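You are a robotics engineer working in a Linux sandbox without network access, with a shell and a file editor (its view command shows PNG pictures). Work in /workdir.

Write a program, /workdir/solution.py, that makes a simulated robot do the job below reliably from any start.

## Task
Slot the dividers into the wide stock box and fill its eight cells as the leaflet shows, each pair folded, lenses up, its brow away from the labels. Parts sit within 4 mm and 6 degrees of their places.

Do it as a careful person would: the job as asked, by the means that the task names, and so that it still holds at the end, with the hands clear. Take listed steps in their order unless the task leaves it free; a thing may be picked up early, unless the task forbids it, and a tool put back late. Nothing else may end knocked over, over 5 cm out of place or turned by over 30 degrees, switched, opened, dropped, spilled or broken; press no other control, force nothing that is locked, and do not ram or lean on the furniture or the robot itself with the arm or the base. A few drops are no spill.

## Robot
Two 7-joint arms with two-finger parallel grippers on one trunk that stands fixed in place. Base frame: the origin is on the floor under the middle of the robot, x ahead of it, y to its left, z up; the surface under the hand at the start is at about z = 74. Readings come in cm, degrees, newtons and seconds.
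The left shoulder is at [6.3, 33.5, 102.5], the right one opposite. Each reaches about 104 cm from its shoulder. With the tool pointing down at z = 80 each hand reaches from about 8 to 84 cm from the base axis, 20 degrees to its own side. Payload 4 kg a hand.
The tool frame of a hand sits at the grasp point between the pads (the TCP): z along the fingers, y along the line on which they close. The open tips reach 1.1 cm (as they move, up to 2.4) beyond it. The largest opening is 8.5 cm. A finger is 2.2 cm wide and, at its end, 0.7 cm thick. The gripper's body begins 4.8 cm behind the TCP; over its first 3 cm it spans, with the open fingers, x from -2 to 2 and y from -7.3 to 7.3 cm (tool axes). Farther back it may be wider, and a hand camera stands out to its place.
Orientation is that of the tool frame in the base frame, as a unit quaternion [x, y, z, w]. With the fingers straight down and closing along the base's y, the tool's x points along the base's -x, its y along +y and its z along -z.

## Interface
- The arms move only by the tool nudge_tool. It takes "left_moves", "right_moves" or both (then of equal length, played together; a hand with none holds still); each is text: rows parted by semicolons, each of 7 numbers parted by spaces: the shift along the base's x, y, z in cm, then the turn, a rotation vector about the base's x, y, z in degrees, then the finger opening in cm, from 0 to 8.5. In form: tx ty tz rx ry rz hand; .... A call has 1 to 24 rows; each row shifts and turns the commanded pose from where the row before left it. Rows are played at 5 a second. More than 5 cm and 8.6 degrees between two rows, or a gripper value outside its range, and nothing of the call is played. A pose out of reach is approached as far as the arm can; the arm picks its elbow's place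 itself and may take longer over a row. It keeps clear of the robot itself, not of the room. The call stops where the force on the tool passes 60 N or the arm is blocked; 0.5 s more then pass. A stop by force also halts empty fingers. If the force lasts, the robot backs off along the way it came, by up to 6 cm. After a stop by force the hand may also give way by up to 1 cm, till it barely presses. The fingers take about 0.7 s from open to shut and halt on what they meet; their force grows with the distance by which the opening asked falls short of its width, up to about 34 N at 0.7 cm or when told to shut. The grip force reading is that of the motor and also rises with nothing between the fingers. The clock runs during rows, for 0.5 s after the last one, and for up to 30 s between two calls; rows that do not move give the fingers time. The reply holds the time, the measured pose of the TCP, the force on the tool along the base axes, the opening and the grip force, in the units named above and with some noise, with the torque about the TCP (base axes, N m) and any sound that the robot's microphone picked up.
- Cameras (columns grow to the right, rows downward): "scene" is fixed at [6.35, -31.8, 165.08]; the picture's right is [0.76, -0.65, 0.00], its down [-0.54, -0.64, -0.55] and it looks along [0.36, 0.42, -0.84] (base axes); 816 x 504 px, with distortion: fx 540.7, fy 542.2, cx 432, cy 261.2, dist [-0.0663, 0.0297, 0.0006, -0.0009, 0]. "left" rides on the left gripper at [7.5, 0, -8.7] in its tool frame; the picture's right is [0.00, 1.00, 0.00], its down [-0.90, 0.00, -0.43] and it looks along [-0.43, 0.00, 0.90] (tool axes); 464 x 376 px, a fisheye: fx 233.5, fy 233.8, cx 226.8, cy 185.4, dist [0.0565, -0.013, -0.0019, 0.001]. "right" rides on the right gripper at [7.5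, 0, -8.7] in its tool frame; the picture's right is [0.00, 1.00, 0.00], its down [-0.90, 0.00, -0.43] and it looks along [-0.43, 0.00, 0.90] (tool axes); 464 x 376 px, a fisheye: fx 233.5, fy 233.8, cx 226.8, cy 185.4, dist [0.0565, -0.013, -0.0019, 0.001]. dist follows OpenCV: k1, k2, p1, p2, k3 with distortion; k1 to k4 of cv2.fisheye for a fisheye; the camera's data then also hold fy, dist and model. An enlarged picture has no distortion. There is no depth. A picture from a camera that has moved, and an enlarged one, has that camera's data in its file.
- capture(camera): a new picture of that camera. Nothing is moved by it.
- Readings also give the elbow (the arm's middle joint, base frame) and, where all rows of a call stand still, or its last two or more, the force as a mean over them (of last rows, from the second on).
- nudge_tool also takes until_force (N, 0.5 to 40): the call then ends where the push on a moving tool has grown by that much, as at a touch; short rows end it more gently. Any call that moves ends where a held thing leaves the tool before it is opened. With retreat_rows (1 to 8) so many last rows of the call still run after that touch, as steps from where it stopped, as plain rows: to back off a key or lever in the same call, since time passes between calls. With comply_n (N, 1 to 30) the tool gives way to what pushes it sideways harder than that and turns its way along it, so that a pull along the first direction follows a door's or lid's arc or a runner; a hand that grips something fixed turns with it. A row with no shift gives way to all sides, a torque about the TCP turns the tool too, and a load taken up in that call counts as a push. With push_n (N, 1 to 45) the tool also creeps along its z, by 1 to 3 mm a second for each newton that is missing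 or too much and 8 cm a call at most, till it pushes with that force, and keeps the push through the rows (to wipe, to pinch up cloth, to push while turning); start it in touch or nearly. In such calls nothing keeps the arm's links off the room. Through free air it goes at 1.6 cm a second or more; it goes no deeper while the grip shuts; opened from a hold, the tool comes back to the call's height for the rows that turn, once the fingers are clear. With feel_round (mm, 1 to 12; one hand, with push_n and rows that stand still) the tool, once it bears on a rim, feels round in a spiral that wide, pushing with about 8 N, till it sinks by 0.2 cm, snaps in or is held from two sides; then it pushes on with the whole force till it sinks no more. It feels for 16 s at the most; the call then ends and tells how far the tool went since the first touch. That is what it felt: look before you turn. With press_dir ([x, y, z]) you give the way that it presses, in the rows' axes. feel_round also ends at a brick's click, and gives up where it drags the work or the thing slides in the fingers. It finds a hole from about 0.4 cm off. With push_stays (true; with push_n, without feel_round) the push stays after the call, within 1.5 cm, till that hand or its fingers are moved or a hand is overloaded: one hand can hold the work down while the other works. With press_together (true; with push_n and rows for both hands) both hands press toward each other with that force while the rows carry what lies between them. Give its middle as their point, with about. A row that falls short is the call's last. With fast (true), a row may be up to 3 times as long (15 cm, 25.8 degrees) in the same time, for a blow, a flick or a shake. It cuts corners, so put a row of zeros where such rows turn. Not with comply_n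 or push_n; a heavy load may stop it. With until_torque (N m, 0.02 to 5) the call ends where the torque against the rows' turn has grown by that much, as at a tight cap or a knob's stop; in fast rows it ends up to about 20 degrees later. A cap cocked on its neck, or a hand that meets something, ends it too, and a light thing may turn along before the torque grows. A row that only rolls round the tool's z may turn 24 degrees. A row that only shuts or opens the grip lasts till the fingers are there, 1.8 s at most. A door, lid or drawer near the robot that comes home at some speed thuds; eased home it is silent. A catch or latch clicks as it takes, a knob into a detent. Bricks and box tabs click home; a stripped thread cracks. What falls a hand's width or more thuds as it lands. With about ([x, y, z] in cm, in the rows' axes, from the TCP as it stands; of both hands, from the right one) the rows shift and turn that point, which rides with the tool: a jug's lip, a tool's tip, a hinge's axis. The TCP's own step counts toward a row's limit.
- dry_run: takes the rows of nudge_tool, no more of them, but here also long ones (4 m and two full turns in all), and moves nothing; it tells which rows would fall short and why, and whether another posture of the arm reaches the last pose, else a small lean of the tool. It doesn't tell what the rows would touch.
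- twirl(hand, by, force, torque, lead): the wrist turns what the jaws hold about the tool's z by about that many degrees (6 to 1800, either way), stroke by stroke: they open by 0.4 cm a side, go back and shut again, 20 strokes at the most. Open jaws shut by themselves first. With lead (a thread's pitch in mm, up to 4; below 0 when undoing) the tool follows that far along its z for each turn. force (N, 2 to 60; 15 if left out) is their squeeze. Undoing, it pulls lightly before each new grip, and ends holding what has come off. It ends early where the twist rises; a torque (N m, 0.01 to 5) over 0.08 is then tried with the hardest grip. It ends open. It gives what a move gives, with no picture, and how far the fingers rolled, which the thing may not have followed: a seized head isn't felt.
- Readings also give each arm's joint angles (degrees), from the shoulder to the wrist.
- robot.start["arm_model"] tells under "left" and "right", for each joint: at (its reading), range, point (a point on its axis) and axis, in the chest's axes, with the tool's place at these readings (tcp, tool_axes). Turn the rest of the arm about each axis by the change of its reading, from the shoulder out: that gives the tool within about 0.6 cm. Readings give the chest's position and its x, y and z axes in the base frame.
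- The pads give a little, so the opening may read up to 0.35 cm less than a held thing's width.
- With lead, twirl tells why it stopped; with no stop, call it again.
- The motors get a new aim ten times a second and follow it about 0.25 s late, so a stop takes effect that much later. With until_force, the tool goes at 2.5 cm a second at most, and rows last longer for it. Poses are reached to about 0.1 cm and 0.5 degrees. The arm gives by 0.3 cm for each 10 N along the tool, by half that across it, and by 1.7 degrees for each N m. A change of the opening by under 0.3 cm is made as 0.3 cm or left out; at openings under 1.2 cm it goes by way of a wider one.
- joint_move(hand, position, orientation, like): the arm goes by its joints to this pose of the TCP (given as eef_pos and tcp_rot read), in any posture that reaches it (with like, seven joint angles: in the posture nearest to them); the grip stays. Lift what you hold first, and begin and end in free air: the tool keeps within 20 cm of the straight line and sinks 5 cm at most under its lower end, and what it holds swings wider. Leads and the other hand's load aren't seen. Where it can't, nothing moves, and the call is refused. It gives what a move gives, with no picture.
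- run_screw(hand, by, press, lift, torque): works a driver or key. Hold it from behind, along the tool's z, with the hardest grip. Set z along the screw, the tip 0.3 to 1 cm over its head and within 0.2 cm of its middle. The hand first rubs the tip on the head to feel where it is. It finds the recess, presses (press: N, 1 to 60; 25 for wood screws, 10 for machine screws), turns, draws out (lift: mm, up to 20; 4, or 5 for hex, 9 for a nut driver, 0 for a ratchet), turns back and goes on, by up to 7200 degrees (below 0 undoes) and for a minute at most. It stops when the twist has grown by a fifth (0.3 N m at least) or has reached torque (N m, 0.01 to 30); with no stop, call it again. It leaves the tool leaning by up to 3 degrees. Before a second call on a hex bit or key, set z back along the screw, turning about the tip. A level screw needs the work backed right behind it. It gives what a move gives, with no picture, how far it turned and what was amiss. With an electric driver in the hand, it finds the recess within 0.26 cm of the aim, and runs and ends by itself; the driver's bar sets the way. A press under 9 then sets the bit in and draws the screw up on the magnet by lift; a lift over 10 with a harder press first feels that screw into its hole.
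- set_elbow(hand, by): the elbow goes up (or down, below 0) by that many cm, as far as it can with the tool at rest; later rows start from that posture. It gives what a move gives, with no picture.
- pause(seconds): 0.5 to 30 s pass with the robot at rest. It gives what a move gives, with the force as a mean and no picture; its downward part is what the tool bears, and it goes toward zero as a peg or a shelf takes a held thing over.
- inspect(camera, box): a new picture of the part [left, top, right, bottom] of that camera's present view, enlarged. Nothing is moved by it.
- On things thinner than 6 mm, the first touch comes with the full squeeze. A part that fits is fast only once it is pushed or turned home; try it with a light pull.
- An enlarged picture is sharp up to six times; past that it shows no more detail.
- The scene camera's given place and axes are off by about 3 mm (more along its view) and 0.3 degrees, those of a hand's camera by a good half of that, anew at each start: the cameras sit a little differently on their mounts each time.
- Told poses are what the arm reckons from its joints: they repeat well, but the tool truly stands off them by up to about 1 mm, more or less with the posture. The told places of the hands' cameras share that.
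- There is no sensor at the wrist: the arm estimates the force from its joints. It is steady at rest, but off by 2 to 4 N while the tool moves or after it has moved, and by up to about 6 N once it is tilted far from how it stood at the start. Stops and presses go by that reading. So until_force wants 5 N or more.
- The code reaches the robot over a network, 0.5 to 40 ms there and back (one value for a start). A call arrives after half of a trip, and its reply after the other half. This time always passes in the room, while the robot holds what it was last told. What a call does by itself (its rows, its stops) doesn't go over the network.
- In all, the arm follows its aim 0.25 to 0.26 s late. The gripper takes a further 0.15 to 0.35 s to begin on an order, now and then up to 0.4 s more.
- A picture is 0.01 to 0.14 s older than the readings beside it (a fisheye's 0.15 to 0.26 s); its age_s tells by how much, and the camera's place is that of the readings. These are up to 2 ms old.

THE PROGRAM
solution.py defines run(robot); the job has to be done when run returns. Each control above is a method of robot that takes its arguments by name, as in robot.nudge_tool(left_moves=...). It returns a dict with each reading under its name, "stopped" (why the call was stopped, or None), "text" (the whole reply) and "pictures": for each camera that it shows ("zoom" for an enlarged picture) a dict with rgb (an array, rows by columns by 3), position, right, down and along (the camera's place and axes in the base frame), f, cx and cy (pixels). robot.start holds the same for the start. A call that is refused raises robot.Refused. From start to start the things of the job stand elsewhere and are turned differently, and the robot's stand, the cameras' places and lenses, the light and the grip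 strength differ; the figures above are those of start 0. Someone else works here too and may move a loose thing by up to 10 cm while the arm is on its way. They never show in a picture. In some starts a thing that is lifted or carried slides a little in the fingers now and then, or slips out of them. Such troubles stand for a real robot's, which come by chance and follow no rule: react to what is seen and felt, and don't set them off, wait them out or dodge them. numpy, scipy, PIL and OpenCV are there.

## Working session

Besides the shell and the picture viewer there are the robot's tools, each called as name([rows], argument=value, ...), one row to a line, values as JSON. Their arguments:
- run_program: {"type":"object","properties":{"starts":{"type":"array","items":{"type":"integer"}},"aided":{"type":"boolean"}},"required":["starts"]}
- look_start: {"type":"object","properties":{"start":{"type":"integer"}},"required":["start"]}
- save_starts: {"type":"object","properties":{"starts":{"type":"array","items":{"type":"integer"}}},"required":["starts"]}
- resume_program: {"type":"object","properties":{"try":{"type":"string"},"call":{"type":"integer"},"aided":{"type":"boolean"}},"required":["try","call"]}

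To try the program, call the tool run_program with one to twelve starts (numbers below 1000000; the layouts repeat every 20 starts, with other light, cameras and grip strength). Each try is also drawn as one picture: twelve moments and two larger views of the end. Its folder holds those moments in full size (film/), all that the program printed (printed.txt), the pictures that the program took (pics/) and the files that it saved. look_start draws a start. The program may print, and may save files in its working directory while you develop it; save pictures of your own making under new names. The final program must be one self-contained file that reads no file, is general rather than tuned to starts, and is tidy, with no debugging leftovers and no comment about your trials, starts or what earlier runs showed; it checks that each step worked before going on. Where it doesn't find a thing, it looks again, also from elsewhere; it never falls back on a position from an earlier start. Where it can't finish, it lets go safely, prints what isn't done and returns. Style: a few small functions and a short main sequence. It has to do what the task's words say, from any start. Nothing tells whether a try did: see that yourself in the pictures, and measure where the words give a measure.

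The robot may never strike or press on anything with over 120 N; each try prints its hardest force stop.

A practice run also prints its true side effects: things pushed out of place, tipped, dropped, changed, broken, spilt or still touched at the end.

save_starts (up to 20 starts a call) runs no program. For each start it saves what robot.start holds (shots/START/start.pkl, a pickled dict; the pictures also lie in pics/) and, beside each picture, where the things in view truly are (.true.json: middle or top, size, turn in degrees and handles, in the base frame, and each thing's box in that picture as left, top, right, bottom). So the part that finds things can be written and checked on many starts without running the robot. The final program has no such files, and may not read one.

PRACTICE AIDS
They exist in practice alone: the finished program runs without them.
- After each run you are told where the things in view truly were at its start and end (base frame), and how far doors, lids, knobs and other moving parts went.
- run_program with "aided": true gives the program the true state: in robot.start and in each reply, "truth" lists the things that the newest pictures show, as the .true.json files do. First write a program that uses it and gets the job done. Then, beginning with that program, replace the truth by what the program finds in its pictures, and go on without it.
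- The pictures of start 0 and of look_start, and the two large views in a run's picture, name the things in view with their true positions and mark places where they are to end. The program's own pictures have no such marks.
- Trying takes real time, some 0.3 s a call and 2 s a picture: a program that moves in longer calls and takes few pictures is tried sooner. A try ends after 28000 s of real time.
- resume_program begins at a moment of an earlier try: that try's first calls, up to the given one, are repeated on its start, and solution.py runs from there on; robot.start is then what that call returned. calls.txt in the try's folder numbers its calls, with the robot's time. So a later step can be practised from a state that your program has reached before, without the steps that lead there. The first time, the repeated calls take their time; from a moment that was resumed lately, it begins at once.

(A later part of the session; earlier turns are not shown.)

```bash
cd /workdir; cat src/a_geometry.py src/b_vision.py
```

```text
"""Slots the dividers into the wide stock box and fills its eight cells as the leaflet shows.

Lengths are in cm and angles in degrees; a pose is a 4 x 4 matrix in the base frame.
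"""
from collections import namedtuple
from contextlib import suppress
from functools import lru_cache
from itertools import count, cycle, product

import cv2
import numpy as np
from scipy import ndimage
from scipy.optimize import least_squares
from scipy.spatial import cKDTree
from scipy.spatial.transform import Rotation

inv, norm = np.linalg.inv, np.linalg.norm


class Failed(Exception):
    """A step did not work out."""


# ---------------------------------------------------------------- geometry

def frame(x=0.0, y=0.0, z=0.0, yaw=0.0, pitch=0.0, roll=0.0):
    T = np.eye(4)
    T[:3, :3] = Rotation.from_euler('ZYX', [yaw, pitch, roll], degrees=True).as_matrix()
    T[:3, 3] = x, y, z
    return T


def offset(v):
    """The pose given by a shift and a rotation vector."""
    T = frame(*v[:3])
    T[:3, :3] = Rotation.from_rotvec(v[3:], degrees=True).as_matrix()
    return T


def difference(A, B):
    """Shift and rotation vector of B in the axes of A."""
    T = inv(A) @ B
    return np.r_[T[:3, 3], Rotation.from_matrix(T[:3, :3]).as_rotvec(degrees=True)]


def apply(T, points):
    return np.asarray(points, float) @ T[:3, :3].T + T[:3, 3]


def up(T, height):
    return frame(z=height) @ T


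def yaw_of(T):
    """The heading of a pose, taken from its y axis so that it holds for any pitch."""
    return np.degrees(np.arctan2(-T[0, 1], T[1, 1]))


def pitch_of(T):
    return np.degrees(np.arctan2(-T[2, 0], T[2, 2]))


def unit(v):
    return v / (norm(v, axis=-1, keepdims=True) + 1e-12)


# ---------------------------------------------------------------- the kit
# The box's frame lies in the middle of its rim: x away from the labels, which face the robot, y to the left.
# A divider's frame lies in the middle of its top edge, x along it.
# A pair's frame has x toward the brow and z out of the lenses.

TABLE, RIM_OVER_TABLE, RIM_OVER_BOARD, BOX_DEPTH = 74.0, 4.4, 3.5, 3.1
DIVIDER_HEIGHT, DIVIDER_LENGTH = 4.2, {'brown': 23.9, 'white': 32.9}
SEATS = {**{('brown', place): frame(0, y, 1.1) for place, y in (('left', 14.9), ('middle', 0), ('right', -14.9))},
         **{('white', place): frame(x, 0, 1.1, 90) for place, x in (('near', -5.9), ('middle', 0), ('far', 5.9))}}
ROWS = {'blue': 8.85, 'green': 2.95, 'yellow': -2.95, 'red': -8.85}
COLUMNS = {'sunglasses': 7.45, 'reading glasses': -7.45}
RESTING, PAIR_HEIGHT = frame(roll=4.5), 1.3
CELLS = {(colour, kind): frame(ROWS[colour], COLUMNS[kind], PAIR_HEIGHT - BOX_DEPTH) @ RESTING
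         for kind in COLUMNS for colour in ROWS}
DOWN = frame(roll=180)


def in_box(box, T):
    return np.all(abs((inv(box) @ T)[:2, 3]) < (13.4, 19.5))


def stripe(start, end, width, normal=(0, 0, 1)):
    """Pieces of a thin face (or of an edge, at width 0): rows of middle, half span, direction across and width."""
    start, span = np.array(start, float), np.subtract(end, start)
    n = max(1, round(norm(span)))
    return np.array([[*start + span * (i + 0.5) / n, *span * 0.4 / n, *unit(np.cross(span, normal)), width]
                     for i in range(n)])


def wire(scale):
    """A folded pair as a chain of balls: rows of x, y, z, radius and whether it belongs to the front."""
    scale = np.array([scale, 1, 1, 1])
    rim = [(1.35, 5.87, .32, .27), (.05, 5.89, .32, .17), (-1.24, 5.53, .31, .16), (-1.9, 4.77, .36, .16),
           (-2.08, 3.37, .46, .16), (-1.89, 1.92, .55, .16), (-1.16, 1.21, .57, .16), (0, .92, .57, .17),
           (1.28, .96, .64, .28), (1.98, 1.76, .6, .31), (2.1, 3.5, .52, .31), (1.97, 5, .36, .32)]
    front = [[(1.42, 6.77, -.12, .26), *rim, rim[0]], [(.66, .85, .57, .19), (1.02, 0, .67, .28)]]
    temples = [[(1.48, 6.59, -.46, .23), (1.38, .57, -.56, .19), (.8, -2.66, -.61, .16), (-1.3, -5.6, -.61, .17)],
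               [(1.53, -6.53, -.52, .24), (1.41, -.45, -1.05, .17), (.8, 2.56, -1.44, .14), (-1.34, 5.53, -1.65, .2)]]
    lines = [line * scale * [1, side, 1, 1] for line in front for side in (1, -1)]
    lines += [np.r_[line[:2] * scale, line[2:]] for line in temples]
    return np.array([[*ball, i < 4] for i, line in enumerate(lines) for a, b in zip(line, line[1:])
                     for ball in np.linspace(a, b, round(norm(b - a) / 0.12), endpoint=False)])


WIRES = {'sunglasses': wire(1.0), 'reading glasses': wire(0.79)}
LENSES = np.array([[x, y * side, 0.4] for x, y, side in product((-0.7, 0, 0.7), (2.4, 3.4, 4.4), (1, -1))])
RIM = np.vstack([stripe([x, -16, 0], [x, 16, 0], 0.7) for x in (-12, 12)] +
                [stripe([-11, y, 0], [11, y, 0], 0.3) for y in (-16.72, 16.72)])
TOPS = {seat: stripe(*apply(T, np.outer([-0.45, 0.45], [DIVIDER_LENGTH[seat[0]], 0, 0])), 0.3)
        for seat, T in SEATS.items()}
PADS = np.vstack([stripe(np.multiply(a, [1, s, 1]), np.multiply(b, [1, s, 1]), 0, n) for s in (1, -1) for a, b, n in (
    ([0.96, 4.45, 1.1], [0.96, 4.6, 1.1], (0, 0, 1)), ([0.96, 4.6, 1.1], [0.96, 4.75, 1.1], (0, 0, 1)),
    ([-0.8, 4.23, 1.1], [0.7, 4.23, 1.1], (0, 0, 1)), ([-1.08, 4.25, -1.0], [-1.08, 4.23, 0.7], (1, 0, 0)))])


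WALLS = np.vstack([np.linspace((x, -16.7, top - z), (x, 16.7, top - z), 90) for z in (0.15, 1.4, 2.6, 3.6)
                   for x, top in ((-12, 0), (-11.8, 0), (-5.9, 1.1), (0, 1.1), (5.9, 1.1), (11.8, 0), (12, 0))] +
                  [np.linspace((-12, y, top - z), (12, y, top - z), 70) for z in (0.15, 1.4, 2.6, 3.6)
                   for y, top in ((-16.7, 0), (-14.9, 1.1), (0, 1.1), (14.9, 1.1), (16.7, 0))])
# ---------------------------------------------------------------- pictures

# Half the outline of the shut and of the open gripper, where its camera sees it on the tool's yz plane.
SHUT = np.array([(0, -4.2), (0, -4.2), (0, -2.2), (0, 1), (0, 4.1), (1.1, 4.1), (1.7, -.1), (3.4, -.7), (7.6, -5.7), (9, -11)])
OPEN = np.array([(0, -4.2), (2.8, -4.2), (3.8, -3.3), (3.9, 0), (4.9, 2.5), (5.8, 2.5), (6.8, -1.7), (8.9, -2.6), (9.1, -6.6),
                 (9, -11)])


def log_colours(picture, blur):
    return np.log(cv2.GaussianBlur(np.asarray(picture['rgb'], np.float32), (0, 0), blur) + 8)


class View:
    """A fisheye picture with the pose of its camera and a mask of what the gripper leaves clear."""

    def __init__(self, picture, tool, mount, opening, scale):
        self.camera, self.eye, self.scale = tool @ mount, (tool @ mount)[:3, 3], scale
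        self.focus = scale * np.array([picture['f'], picture['fy']])
        self.centre = scale * np.array([picture['cx'], picture['cy']]) - 0.5
        self.bend = [*picture['dist'][::-1], 1]
        self.log = cv2.resize(log_colours(picture, 0.6), None, fx=scale, fy=scale)
        half = SHUT + (OPEN - SHUT) * (max(opening, 0) / 8.5) ** np.array([1, 2.5])
        gripper = self.project(apply(tool, np.insert(np.r_[half, half[::-1] * [-1, 1]], 0, 0, axis=1)))
        clear = np.zeros(self.log.shape[:2], np.float32)
        cv2.circle(clear, self.centre.astype(int).tolist(), int(1.1 * self.focus[0]), 1, -1)
        self.clear = cv2.erode(cv2.fillPoly(clear, [gripper.round().astype(np.int32)], 0), np.ones((5 * scale,) * 2))

    def parts(self, points):
        """The ninths of the picture that show these points: left, top, right and bottom in the camera's pixels."""
        size = np.array(self.clear.shape[::-1]) // (3 * self.scale)
        cells = np.clip(self.project(points)[self.shows(points)] // (size * self.scale), 0, 2).astype(int)
        return [np.r_[cell * size, (cell + 1) * size] for cell in np.unique(cells, axis=0)]

    def sharpen(self, part, zoom):
        """Takes the fine detail of that part from an enlargement, which has no distortion and its own exposure."""
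        left, top, right, bottom = part * self.scale
        y, x = np.mgrid[top:bottom, left:right]
        rays = self.rays(np.c_[x.ravel(), y.ravel()]) @ self.camera[:3, :3]
        pixels = np.float32(rays[:, :2] / rays[:, 2:] * zoom['f'] + [zoom['cx'] - 0.5, zoom['cy'] - 0.5])
        fine = cv2.remap(log_colours(zoom, 0.8), pixels.reshape(*x.shape, 2), None, cv2.INTER_LINEAR,
                         borderMode=cv2.BORDER_REPLICATE)
        self.log[y, x] = fine + cv2.blur(self.log[y, x] - fine, (61, 61))

    def project(self, points):
        p = apply(inv(self.camera), points)
        r = norm(p[..., :2], axis=-1, keepdims=True) + 1e-9
        angle = np.arctan2(r, p[..., 2:])
        return p[..., :2] / r * angle * np.polyval(self.bend, angle ** 2) * self.focus + self.centre

    def rays(self, pixels):
        p = (pixels - self.centre) / self.focus
        table = np.linspace(0, 1.5, 300)
        angle = np.interp(norm(p, axis=1, keepdims=True), table * np.polyval(self.bend, table ** 2), table)
        return np.c_[unit(p) * np.sin(angle), np.cos(angle)] @ self.camera[:3, :3].T

    def ground(self, rays, z):
        return self.eye + rays[:, :3] * (z - self.eye[2]) / np.minimum(rays[:, 2:3], -0.05)

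    def sample(self, image, points):
        pixels = self.project(points).astype(np.float32).reshape(len(points), -1, 2)
        return cv2.remap(image, pixels, None, cv2.INTER_LINEAR).reshape(points.shape[:-1] + image.shape[2:])

    def shows(self, points):
        return self.sample(self.clear, points) > 0.9

    @lru_cache(16)
    def tint(self, colour, least=0.25):
        """Mask of the pixels that have this frame colour, without its blur into the dark."""
        u, v = self.log[..., 0] - self.log[..., 1], self.log[..., 1] - self.log[..., 2]
        light, clipped, cool = self.log.max(2), self.log[..., 0] > 5.45, 0.4 * cv2.blur(v, (41, 41)).clip(0) - v
        tests = {'red': (u, u - 0.8 * v), 'yellow': (v - 1.3 * u, 4 * u + clipped), 'blue': (cool, cool - 0.3 * u),
                 'green': (0.7 * v - 0.85 * u, 4 * v, 0.25 - 2.5 * u - clipped)}[colour]
        light = light * (np.min(tests, axis=0) > least)
        return (light > np.maximum(cv2.dilate(light, np.ones((3, 3))) - 0.5 / (4 * least), 3.7)).astype(np.float32)


# ---------------------------------------------------------------- seeing the box and the dividers

STEP = 0.025


def cross_sections(view, T, model, shifts):
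    """The colours across each piece of a model, and whether the picture shows them."""
    points = apply(T, model[:, None, None, :3] + model[:, None, None, 6:9] * shifts[:, None, None] +
                   model[:, None, None, 3:6] * np.linspace(-1, 1, 5)[:, None])
    return view.sample(view.log, points).mean(2), view.shows(points).all(2)


def stripe_response(view, T, model, reach):
    """How much each piece looks like the middle of a lit top face, for sideways shifts up to reach."""
    n, pad = int(reach / STEP), 24
    shifts = np.arange(-n - pad, n + pad + 1) * STEP
    colour, shown = cross_sections(view, T, model, shifts)
    edge = norm(np.roll(colour, -2, 1) - np.roll(colour, 2, 1), axis=2) * shown
    light, half = colour.mean(2), np.round(model[:, 9:] / 2 / STEP).astype(int)

    def at(image, shift):
        return np.take_along_axis(image, np.arange(pad, pad + 2 * n + 1) + shift, 1)
    lit = at(light, 0 * half) > np.minimum(at(light, -half - 5), at(light, half + 5))
    return np.sqrt(at(edge, -half) * at(edge, half)) * lit, shifts[pad:-pad]


def brink_response(view, T, model, reach, side):
    """The same for a view from one side: the top is lighter than the face and differs from what lies behind."""
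    shifts = np.arange(-int(reach / STEP), int(reach / STEP) + 1) * STEP
    (behind, _), (rear, _), (top, shown), (face, _), (lower, _) = (
        cross_sections(view, T, model, shifts + side * y) for y in (-0.23, -0.07, 0.09, 0.21, 0.5))
    steps = np.minimum((top - face).mean(2), (top - lower).mean(2)), abs(rear - behind).mean(2) - 0.01
    return 0.8 * np.clip(steps, 0, 0.15).sum(0) * shown, shifts


def match_stripes(view, T, model, reach):
    """Model points, the pixels at which they show, and weighted picture directions across their stripes."""
    response, shifts = stripe_response(view, T, model, reach)
    best, peak = response.argmax(1), response.max(1)
    good = (peak > 0.04) & (best > 0) & (best < len(shifts) - 1)
    if not good.any():
        return np.zeros((1, 3)), np.zeros((1, 2)), np.zeros((1, 2))
    near = (np.maximum(response - 0.7 * peak[:, None], 0) * (abs(shifts - shifts[best, None]) < 0.13))[good]
    model = model[good]
    seen = model[:, :3] + model[:, 6:9] * (near @ shifts / near.sum(1))[:, None]
    pixels, along, across = (view.project(apply(T, seen + 0.1 * d)) for d in (0, model[:, 3:6], model[:, 6:9]))
    normal = unit(along - pixels)[:, ::-1] * [1, -1]
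    per_cm = 10 * abs(((across - pixels) * normal).sum(1))
    return model[:, :3], pixels, normal * (np.minimum(peak[good] / 0.12, 1) / np.maximum(per_cm, 10))[:, None]


def fit_stripes(view, T, model, spread, reaches):
    """The pose near T at which a model of thin faces best explains the picture."""
    v, spread = np.zeros(6), np.array(spread)
    for reach in reaches:
        points, pixels, normal = match_stripes(view, T @ offset(v * spread), model, reach)

        def misfit(v):
            r = ((view.project(apply(T @ offset(v * spread), points)) - pixels) * normal).sum(1) / (0.13 * reach)
            return np.r_[np.sign(r) * np.sqrt(2 * np.log1p(r * r / 2)), v]
        v = least_squares(misfit, np.zeros(6), max_nfev=30, xtol=1e-4, ftol=1e-4).x
    return T @ offset(v * spread)


def camera_from_pads(view, tool):
    """The camera's true pose, from where it sees the wide-open finger pads against a light ground."""
    ground = np.median(view.sample(view.log, apply(tool, [[0, y, 1.1] for y in range(-3, 4)]))[:, 0])
    view.log, view.clear[:] = np.maximum(view.log[..., [0, 0, 0]], ground - 0.4), 1
    seen = fit_stripes(view, tool, PADS, [0.22] * 3 + [0.1] * 3, (0.8, 0.3, 0.15))
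    return tool @ inv(seen) @ view.camera


def fit_box(view, T, tops, reaches=(0.6, 0.3, 0.2), rise=0.1):
    """The share of the visible rim that is confirmed, and the pose of the box with these tops of walls and dividers."""
    T = fit_stripes(view, T, tops, [1, 1, rise, 0.01, 0.01, 3], reaches)
    confirmed = stripe_response(view, T, RIM, 0.12)[0].max(1) > 0.05
    return confirmed.sum() / max(view.shows(apply(T, RIM[:, :3])).sum(), 0.4 * len(RIM)), T


def plan_view(view, T, half, step):
    """The picture laid flat on the xy plane of T, rows along x; the last channel tells where it shows that plane."""
    x, y = np.meshgrid(*[np.arange(-half, half + step / 2, step)] * 2, indexing='ij')
    return view.sample(np.dstack([view.log, view.clear]), apply(T, np.stack([x, y, 0 * x], -1)))


def turned(plan, angle):
    """A plan view in axes that are turned by this angle about its middle."""
    middle = (len(plan) - 1) / 2
    return cv2.warpAffine(plan, cv2.getRotationMatrix2D((middle, middle), -angle, 1), plan.shape[:2])


def ridges(plan, gap, slack):
    """From 0 to 1: how much a plan view is lighter than on both sides, this many pixels away along y."""
    light, shown = plan[..., 0] + plan[..., 1] + plan[..., 2], plan[..., 3] > 0.9
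    sides = np.maximum(np.roll(light, gap, 1), np.roll(light, -gap, 1))
    shown = shown & np.roll(shown, gap, 1) & np.roll(shown, -gap, 1)
    return cv2.dilate(np.clip((light - sides) / 0.36, 0, 1) * shown, np.ones((1, slack)))


def search_box(view, around, tops):
    """Like fit_box, from afar: looks for four light wall tops round a warm-coloured floor."""
    half, step = 45, 0.2
    whole, found = plan_view(view, around, half, step), []
    for yaw in np.arange(-39, 40, 1.5):
        plan = turned(whole, yaw)
        sides = cv2.blur(ridges(plan, 3, 5), (1, 110))
        ends = cv2.blur(ridges(plan.transpose(1, 0, 2), 4, 5).T, (160, 1))
        warm = np.clip(plan[..., 0] - plan[..., 2], 0, 0.5) * plan[..., 3]
        beside = cv2.blur(warm, (40, 110))
        score = (np.roll(sides, 84, 1) + np.roll(sides, -84, 1) + np.roll(ends, 60, 0) + np.roll(ends, -60, 0) +
                 6 * (cv2.blur(warm, (160, 110)) - np.maximum(np.roll(beside, 120, 1), np.roll(beside, -120, 1))))
        x, y = np.array(np.unravel_index(score.argmax(), score.shape)) * step - half
        found.append((score.max(), around @ frame(yaw=yaw) @ frame(x, y)))
    T = best_of(found)[1]
    return best_of(fit_box(view, T @ frame(y=y), tops, (0.9, 0.5, 0.25), 0.3) for y in (0, -1.4, 1.4))


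def search_dividers(views, box, kind):
    """Rough poses of dividers that stand beside the box, the clearest first: light lines on which two views agree."""
    half, step, length, least = 60, 0.1, DIVIDER_LENGTH[kind], 0.35 if kind == 'brown' else 0.6
    around = box @ frame(z=DIVIDER_HEIGHT - RIM_OVER_BOARD, yaw=yaw_of(SEATS[kind, 'middle']))
    plans, found, n = [plan_view(view, around, half, step) for view in views], [], round(length / step)
    for yaw in np.arange(-6, 7, 1.5):
        once = twice = np.float32(0)
        for lines in (ridges(turned(plan, yaw), 4, 3) for plan in plans):
            once, twice = np.maximum(once, lines), np.maximum(twice, np.minimum(once, lines))
        beyond = cv2.blur(twice, (1, 30))
        score = cv2.blur(twice, (1, n)) - 0.25 * (np.roll(beyond, n // 2 + 18, 0) + np.roll(beyond, -n // 2 - 18, 0))
        for peak in np.argwhere((score > least) & (score == cv2.dilate(score, np.ones((n, 15))))):
            found.append((score[tuple(peak)], around @ frame(yaw=yaw) @ frame(*peak * step - half)))
    kept = []
    for _, T in sorted(found, key=lambda f: -f[0]):
        beside = not any(in_box(box, T @ frame(x)) for x in (-length / 4, length / 4))
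        if beside and all(norm(difference(K, T)[:2] / [length, 2]) > 1 for K in kept):
            kept.append(T)
    return kept


def top_lines(view, T, length, reach):
    """From 0 to 1, by piece along the x of T and by sideways shift: how much it looks like a divider's top."""
    model, aside = stripe([length / 2, 0, 0], [-length / 2, 0, 0], 0.3), apply(inv(T), view.eye)[1]
    response, shifts = (stripe_response(view, T, model, reach) if abs(aside) < 4 else
                        brink_response(view, T, model, reach, np.sign(aside)))
    return np.tanh(response / 0.2), model[:, 0], shifts, view.shows(apply(T, model[:, :3]))


def sight_plane(view, T, length, low, high, trust=0.5):
    """The plane through the camera and a divider's top, sought from y = low to high, with some trust in T."""
    lines, along, shifts, shown = top_lines(view, T, length, max(-low, high))
    a, b = (ends.ravel() for ends in np.meshgrid(*[np.flatnonzero((shifts >= low) & (shifts <= high))] * 2))
    lines = lines[np.arange(len(along)), np.round(a[:, None] + np.outer(b - a, along / length + 0.5)).astype(int)]
    best = (lines.sum(1) * np.exp(-trust * np.maximum(abs(shifts[a]), abs(shifts[b])).clip(0.3))).argmax()
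    if np.sum(lines[best] > 0.2) < 0.65 * max(shown.sum(), 0.5 * length):
        raise Failed('no divider to be seen there')
    ends = apply(T, [[-length / 2, shifts[a[best]], 0], [length / 2, shifts[b[best]], 0]])
    normal = unit(np.cross(*(ends - view.eye)))
    return np.r_[normal, -normal @ view.eye]


def divider_in_planes(T, length, planes):
    """The pose of a divider near T whose top lies in both planes."""
    local = np.array(planes) @ T
    ends = apply(T, [[x, *np.linalg.solve(local[:, 1:3], -local[:, 3] - local[:, 0] * x)]
                     for x in (-length / 2, length / 2)])
    x, y, z = unit(ends[1] - ends[0])
    return frame(*ends.mean(0), np.degrees(np.arctan2(y, x)), -np.degrees(np.arcsin(z)))


def divider_shift(beside, over, T, length):
    """How far a divider lies along the x of T: its top runs through both views, up to an upright edge."""
    x, face, run = np.arange(-9, 9, STEP), 0.15 * np.sign(apply(inv(T), beside.eye)[1]), 0
    for lines, along, _, shown in (top_lines(view, T, length + 20, 0.1) for view in (beside, over)):
        run += np.clip(length / 2 + 0.5 - abs(along - x[:, None]), 0, 1) @ ((lines.max(1) - 0.4) * shown)
    points = apply(T, [[(end, face * (z < 0), z) for z in (0, -0.45, -1, -1.6)] for end in x + length / 2])
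    slope = ndimage.gaussian_filter1d(beside.sample(beside.log, points), 3, axis=0, order=1) / STEP
    edge = norm(slope, axis=2) * beside.shows(points)
    clarity = np.tanh(edge / 0.5).mean(1) * np.exp(0.7 * (run - run.max()))
    if clarity.max() < 0.3:
        raise Failed('its end does not show')
    edge = edge.mean(1) * (abs(x - x[clarity.argmax()]) < 0.5)
    return np.average(x, weights=np.maximum(edge - 0.6 * edge.max(), 0))


# ---------------------------------------------------------------- seeing the glasses

def best_of(scored):
    return max(scored, key=lambda item: item[0], default=(0, None))


@lru_cache(16)
def outline(view, colour):
    """The border of all that has this colour: rows of a ray and the outward direction across it."""
    mask = view.tint(colour)
    border = np.r_[np.argwhere(np.diff(mask, axis=0)) + [0.5, 0], np.argwhere(np.diff(mask, axis=1)) + [0, 0.5]]
    slopes = [ndimage.map_coordinates(s, border.T, order=1) for s in np.gradient(cv2.GaussianBlur(mask, (0, 0), 1))]
    rays = view.rays(border[:, ::-1])
    return np.c_[rays, unit(view.rays((border - unit(np.transpose(slopes)))[:, ::-1]) - rays)]


def wire_gaps(view, border, T, balls):
    """For each border ray: the ball that would make it, the outward direction, the gap that way and the distance."""
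    eye, rays, out = apply(inv(T), view.eye), border[:, :3] @ T[:3, :3], border[:, 3:] @ T[:3, :3]
    near = cKDTree(unit(balls[:, :3] - eye)).query(rays - out * 0.22 / norm(eye), 6)[1]
    aside = balls[near, :3] + balls[near, 3:4] * out[:, None] - eye
    aside -= (aside * rays[:, None]).sum(2, keepdims=True) * rays[:, None]
    best = np.arange(len(rays)), norm(aside, axis=2).argmin(1)
    return balls[near[best], :3], out, (aside[best] * out).sum(1), norm(aside[best], axis=1)


def unhidden(balls, eye):
    """The balls of a pair without those of the temples that lie behind its lenses."""
    if eye[2] < 3:
        return balls
    x, y, _ = (eye + (balls[:, :3] - eye) * (eye[2] - 0.4) / (eye[2] - balls[:, 2:3])).T
    return balls[(balls[:, 4] > 0) | (abs(x) > balls[:, 0].max()) | (abs(y) > 6) | (abs(y) < 0.9)]


def fit_pair(views, name, T, spread, reach):
    """A score from 0 to 1 and the pose near T at which the pair follows the border of its colour in these views."""
    sights, balls = [], WIRES[name[1]]
    for view in views:
        border = outline(view, name[0])
        border = border[wire_gaps(view, border, T, balls)[3] < 1.5 * reach]
        if len(border) < 60:
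            return 0, T
        sights.append((view, border[::len(border) // 500 + 1], unhidden(balls, apply(inv(T), view.eye))))
    v, prior = np.zeros(6), np.diag(np.array(spread, float) ** -2)
    for near in np.maximum(reach * 0.8 ** np.arange(14), 0.2):
        found = [wire_gaps(view, border, T @ offset(v), shown) for view, border, shown in sights]
        points, out, gap, distance = map(np.concatenate, zip(*found))
        slope = np.c_[out, np.radians(np.cross(points, out))]
        weight = 200 / len(gap) / near ** 2 / (1 + (distance / near) ** 4)
        v -= 1.3 * np.linalg.solve(prior + slope.T @ (slope * weight[:, None]), prior @ v + slope.T @ (gap * weight))
    T = T @ offset(v)
    return min(pair_score(view, border, name, T) for view, border, _ in sights), T


def pair_score(view, border, name, T):
    """How well a pair of this colour and kind at T explains the picture; lenses down needs clear evidence."""
    (colour, kind), balls = name, WIRES[name[1]]
    explained = np.mean(np.exp(-(wire_gaps(view, border, T, balls)[3] / 0.25) ** 2))
    front = apply(T, balls[balls[:, 4] > 0, :3])
    covered = view.sample(view.tint(colour, 0.1), front)
    covered = covered.sum() / max(np.maximum(view.shows(front), covered).sum(), 0.6 * len(front))
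    dark = np.mean(view.sample(view.log, apply(T, LENSES)).max(1) < 3.9)
    doubt = 0.4 if abs(unit(view.eye - T[:3, 3]) @ T[:3, 2]) > 0.5 else 0.8
    lenses = (1 if (dark > 0.3) == (kind == 'sunglasses') else doubt) * (1 if T[2, 2] > -0.5 else 0.85)
    return explained * covered * lenses


def pair_guesses(view, border, z):
    """Poses to start from, for each patch of the border that is about as long as a pair."""
    points = view.ground(border, z)[:, :2]
    points = points[norm(points - view.eye[:2], axis=1) < 32]
    cells = tuple(np.round((points - view.eye[:2]) / 0.4).astype(int).T + 82)
    grid = np.zeros((165, 165), bool)
    grid[cells] = True
    labels = ndimage.label(ndimage.binary_dilation(grid))[0][cells]
    for patch in (points[labels == label] for label in np.flatnonzero(np.bincount(labels) > 60)):
        axes = np.linalg.eigh(np.cov(patch.T))[1]
        low, high = np.percentile(patch @ axes, [1, 99], axis=0)
        if 8 < high[1] - low[1] < 18:
            yaw = np.degrees(np.arctan2(axes[1, 0], axes[0, 0]))
            for flip, pitch in product((0, 180), (0, 66, 180, -70)):
                yield frame(*axes @ (low + high) / 2, z, yaw + flip, pitch) @ RESTING


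def search_pair(view, name, z, *starts):
    """Like fit_pair, for the best of all that the view shows at about this height."""
    score, T = best_of(fit_pair([view], name, T, [1.5, 1.5, 1, 5, 20, 10], 1.5)
                       for T in (*starts, *pair_guesses(view, outline(view, name[0]), z)))
    if not score:
        return 0, None
    level = abs(pitch_of(T)) < 17
    T = T @ frame(pitch=-pitch_of(T) * level)
    return fit_pair([view], name, T, [0.5, 0.5, 0.5, 3, 0.5 if level else 10, 5], 0.5)
```

```bash
cd /workdir; cat src/c_robot.py
```

```text
# ---------------------------------------------------------------- moving

WIDE, PAIR_OPENING, DIVIDER_OPENING, LIFT = 8.5, 5.7, 1.4, 7.8
CAMERA, LINKS, WRIST = frame(7.5, 0, -8.7), (42.1, 31.4), 31
# The wrist's distance and bearing from the shoulder, the upper arm's lean, the wrist's bend and the tool's twist.
Posture = namedtuple('Posture', 'stretch bearing lean bend twist')


def cheapest(options, complaint):
    """The rest of the option that begins with the lowest cost."""
    cost, *rest = min(options, key=lambda option: option[0], default=[np.inf])
    if cost == np.inf:
        raise Failed(complaint)
    return rest


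class Hand:
    """An arm with its gripper and its camera."""

    def __init__(self, robot, name):
        self.robot, self.name, self.side = robot, name, 1 if name == 'left' else -1
        self.shoulder, self.opening, self.source = np.array([6.3, 33.5 * self.side, 102.5]), WIDE, None
        self.read(robot.start)
        camera = np.eye(4)
        camera[:3] = np.transpose([robot.start['pictures'][name][k] for k in ('right', 'down', 'along', 'position')])
        self.mount = inv(self.pose) @ camera

    def read(self, reply):
        self.pose = frame(*reply[self.name + '_eef_pos'])
        self.pose[:3, :3] = Rotation.from_quat(reply[self.name + '_tcp_rot']).as_matrix()
        self.width, self.joints, self.elbow = (reply[f'{self.name}_{k}'] for k in ('gripper_width', 'joint angles', 'elbow'))

    def view(self, sharp=None):
        """What the camera sees, with enlargements worked in round the points that have to be sharp."""
        picture = self.robot.capture(camera=self.name)['pictures'][self.name]
        view = View(picture, self.pose, self.mount, self.width, 1 if sharp is None else 3)
        for part in () if sharp is None else view.parts(sharp):
            view.sharpen(part, self.robot.inspect(camera=self.name, box=part.tolist())['pictures']['zoom'])
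        return view

    def posture(self, T):
        """How the arm stands with its tool at T and its elbow up."""
        x, y, z = apply(T, [0, 0, -WRIST]) - self.shoulder
        stretch, bearing = norm([x, y, z]), np.degrees(np.arctan2(y, x))
        slope = np.degrees(np.arcsin(z / stretch))
        upper, fore = (np.degrees(np.arccos(np.clip((stretch ** 2 + a * a - b * b) / (2 * stretch * a), -1, 1)))
                       for a, b in (LINKS, LINKS[::-1]))
        ahead, aside, above = T[:3, 2] @ frame(yaw=bearing, pitch=fore - slope)[:3, :3]
        bend = np.degrees(np.arccos(ahead)) * (1 if -above > 0.5 * abs(aside) else -1)
        return Posture(stretch, bearing, 90 - slope - upper, bend, (yaw_of(T @ DOWN) - bearing + 180) % 360 - 180)

    def strain(self, T):
        """0 for an easy pose, and 1 at the end of the reach or short of where the shoulder or the wrist flips."""
        stretch, _, lean, bend, twist = self.posture(T)
        return max(0, (stretch - 70.8) / 2, (28.5 - stretch) / 2, (13 - lean) / 4, (18 - bend) / 9, (bend - 106) / 6,
                   (abs(twist) - 140) / 22)

    def swing(self, T):
        """Goes to T by the joints, into the posture with the elbow up and the wrist unwound."""
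        arm = self.posture(T)
        like = np.array([-arm.bearing * self.side, arm.lean, 0, 90, 0, arm.bend, -arm.twist * self.side])
        with suppress(self.robot.Refused):
            self.read(self.robot.joint_move(hand=self.name, position=T[:3, 3].tolist(), like=like.tolist(),
                                            orientation=Rotation.from_matrix(T[:3, :3]).as_quat().tolist()))

    def straighten(self):
        """Brings the arm back to that posture where it has drifted."""
        if min(self.joints[1], self.joints[5]) < 0:
            high = frame(*self.pose[:2, 3], TABLE + 26, yaw_of(self.pose @ DOWN), -10) @ DOWN
            high[0, 3] = max(high[0, 3], 48)
            self.go(up(self.pose, high[2, 3] - self.pose[2, 3]))
            self.swing(high)
        elif abs((self.elbow - self.shoulder) @ frame(yaw=self.posture(self.pose).bearing)[:3, 1]) > 10:
            self.read(self.robot.set_elbow(hand=self.name, by=20))

    def rows(self, A, B, step):
        """Rows from A to B that go round the shoulder and turn the tool the way that the wrist allows."""
        start, end = self.posture(A), self.posture(B)
        spin = np.radians([0, 0, end.bearing + end.twist - start.bearing - start.twist])
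        rest = (Rotation.from_matrix(B[:3, :3] @ A[:3, :3].T) * Rotation.from_rotvec(-spin)).as_rotvec()
        for n in count(int(np.degrees(norm(spin) + norm(rest)) / 8) + 2):
            places = np.linspace(A[:3, 3], B[:3, 3], n) - self.shoulder
            radius = norm(places[:, :2], axis=1, keepdims=True)
            places[:, :2] *= np.maximum(min(radius[0, 0], radius[-1, 0], 42) / radius, 1)
            shifts = np.diff(places, axis=0)
            if norm(shifts, axis=1).max() < step:
                break
        turns = [Rotation.from_rotvec(rest * t) * Rotation.from_rotvec(spin * t) for t in np.linspace(0, 1, n)]
        return [[*shift, *(b * a.inv()).as_rotvec(degrees=True)] for shift, a, b in zip(shifts, turns, turns[1:])]

    def play(self, rows, **limits):
        for i in range(0, len(rows), 24):
            text = '; '.join(' '.join(f'{v:.4f}' for v in (*row, self.opening)) for row in rows[i:i + 24])
            reply = self.robot.nudge_tool(**{self.name + '_moves': text}, **limits)
            self.read(reply)
            if reply['stopped']:
                return False
        return True

    def go(self, *poses, step=4.0, **limits):
        """Moves through these poses and tells whether it came to the last one without a stop."""
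        rows = [row for A, B in zip((self.pose, *poses), poses) for row in self.rows(A, B, step)]
        return self.play(rows, **limits) and norm(self.pose[:3, 3] - poses[-1][:3, 3]) < 0.5

    def move(self, *poses, step=4.0):
        """Moves through free air and comes to rest."""
        if not self.go(*poses, poses[-1], step=step):
            raise Failed(f'the {self.name} hand was stopped on its way')

    def feel(self, *poses, force=7):
        """Goes down through these poses till it bears on something; returns the height that is left."""
        for _ in range(3):
            before = self.pose[2, 3]
            if self.go(*poses, step=0.8, until_force=force) or before - self.pose[2, 3] < 0.15:
                break
            poses = [T for T in poses if T[2, 3] < self.pose[2, 3] + 0.05] or poses[-1:]
            if self.pose[2, 3] - poses[-1][2, 3] < 0.5:
                break
        return self.pose[2, 3] - poses[-1][2, 3]

    def grip(self, opening):
        self.opening = opening
        self.play([[0] * 6] * 3)

    def take(self, narrowest, widest):
        opening = self.opening
        self.grip(0)
        if not narrowest < self.width < widest:
            self.grip(opening)
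            raise Failed('the fingers did not close on it')
        self.source = self.pose

    def let_go(self):
        """Opens just enough and backs out along the fingers."""
        self.source = None
        if not self.opening:
            self.grip(max(self.width + 0.55, DIVIDER_OPENING))
        if self.pose[2, 3] < TABLE + LIFT + 2:
            back = self.pose @ frame(z=-4)
            self.go(back, up(back, 4), step=2)

    def put_back(self):
        """Returns what the fingers still hold to where it was taken, or else sets it down where it is, and lets go."""
        if self.source is not None:
            self.grip(0)
            if self.width > 0.1:
                over = up(self.source, LIFT)
                back = self.go(up(self.pose, max(0, over[2, 3] - self.pose[2, 3])), over)
                self.feel(self.source if back else up(self.pose, self.source[2, 3] - self.pose[2, 3]))
        self.let_go()


class Bench:
    """The two hands, of which one works at a time, and what they have seen."""

    def __init__(self, robot):
        self.hands = [Hand(robot, 'right'), Hand(robot, 'left')]
        self.hand, self.box, self.seated, self.views = self.hands[0], None, [], []
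        self.seen, self.spares, self.spots, self.support = {}, {}, {}, 1

    def strain(self, hand, *poses):
        """A hand's highest strain at these poses; infinite out of reach, off the table or where the other one waits."""
        worst = 0
        for T in poses:
            tip, arm = hand.side * apply(inv(self.box) @ T, [[0, 0, 0], [0, 0, -45]])[:, 1]
            worst = max(worst, hand.strain(T), tip < -22.5, (arm - 46) / 5)
        return worst if worst < 1 else np.inf

    def rise(self, hand, height):
        if hand.pose[2, 3] < height - 2:
            hand.move(up(hand.pose, height - hand.pose[2, 3]), step=2)

    def park(self, hand):
        self.rise(hand, self.box[2, 3] + 8)
        y, z = apply(self.box, [40 - self.box[0, 3], 42 * hand.side, 14])[1:]
        hand.move(up(hand.pose, max(0, z - hand.pose[2, 3])), frame(40, y, z + 2) @ DOWN)

    def travel(self, hand, opening, *poses, height=8.0):
        """Goes up to this height over the rim, across to the first pose and on through the others."""
        if hand is not self.hand:
            self.park(self.hand)
            self.hand = hand
        height += self.box[2, 3]
        self.rise(hand, height)
        hand.straighten()
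        hand.opening = opening
        hand.move(*(up(T, height - T[2, 3]) for T in (hand.pose, poses[0]) if T[2, 3] < height - 0.5), *poses)

    def look(self, T, aside=0.0, height=21.0, hands=None, sharp=None):
        """A view from above T, heading along its x; the camera leans where the arm would not reach otherwise."""
        options = []
        for hand, lean, roll in product(hands or self.hands, (0, 15, -15, 30, -30, 45), (0, 15, -15)):
            eye = frame(*T[:3, 3], yaw_of(T)) @ frame(-height * np.tan(np.radians(lean)), aside, height)
            tool = eye @ frame(roll=roll - np.degrees(aside / height)) @ frame(pitch=-14 - lean) @ DOWN @ inv(CAMERA)
            cost = abs(lean) + 0.8 * abs(roll) + 10 * (hand is not self.hand) + 14 * self.strain(hand, tool)
            options.append((cost, hand, tool))
        hand, tool = cheapest(options, 'no hand can look there')
        self.travel(hand, WIDE, tool)
        return self.glance(sharp)

    def glance(self, sharp=None):
        """A view from where the working hand is; over the box it also updates the box's pose."""
        view, self.support = self.hand.view(sharp), 1
        x, y, z = apply(inv(self.box), view.eye)
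        if abs(x) < 16 and abs(y) < 15.7 and z > 13:
            tops = np.vstack([RIM, *(TOPS[seat] for seat in self.seated)])
            self.support, T = fit_box(view, self.box, tops)
            if self.support < 0.9 and abs(x) < 10 and abs(y) < 9 and z > 18:
                self.support, T = best_of([(self.support + 0.05, T), search_box(view, self.box, tops)])
            if self.support > 0.8:
                self.box = T
        return view

    def aim(self, sharp=None):
        """A glance before something is lowered, which must not go into a box that has moved away."""
        view = self.glance(sharp)
        if self.support < 0.55:
            raise Failed('the box is not where it was')
        return view

    def recover(self):
        """Frees the hand after a step that failed, and finds the box again."""
        self.hand.put_back()
        for x, y in ((0, 0), (5, -6), (5, 6), (-4, 0)):
            with suppress(Failed):
                self.look(self.box @ frame(x, y), height=24)
                if self.support > 0.8:
                    return
        raise Failed('the box is not to be seen')

    def find_box(self):
        for x, y, z in ((43, 17, 104), (50, 17, 110), (43, 32, 110)):
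            for hand in self.hands:
                hand.swing(frame(x, y * hand.side, z, pitch=-12) @ DOWN)
                hand.grip(WIDE)
            around = frame(x, 0, TABLE + RIM_OVER_TABLE)
            support, T = best_of(search_box(hand.view(), around, RIM) for hand in self.hands)
            if support > 0.8:
                self.box = T
                return self.park(self.hands[1])
        raise Failed('the box is not to be seen')

    def calibrate(self, hand):
        """Finds how a camera sits on its hand, with the box's floor as the ground for the finger pads."""
        for x in (9, 7, 11):
            view = self.look(self.box @ frame(x, 4 * hand.side), height=20, hands=[hand])
            hand.mount = inv(hand.pose) @ camera_from_pads(view, hand.pose)
            support, T = search_box(self.look(self.box @ frame(x - 7), height=22, hands=[hand]), self.box, RIM)
            if support > 0.75:
                self.box = T
                return
        raise Failed(f'the {hand.name} camera does not confirm the box')

    def survey(self):
        """Looks over the whole table, each time from other places."""
        shift = np.random.default_rng().uniform(-4, 4, 2) if self.views else (0, 0)
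        self.views = []
        for y, x in ((28, 2), (42, 2), (42, 16), (28, 16), (0, 16), (0, 2), (-28, 2), (-28, 16), (-42, 16), (-42, 2)):
            with suppress(Failed):
                self.views.append(self.look(self.box @ frame(x + shift[0], y + shift[1] * (abs(y) < 40)), height=24))
```

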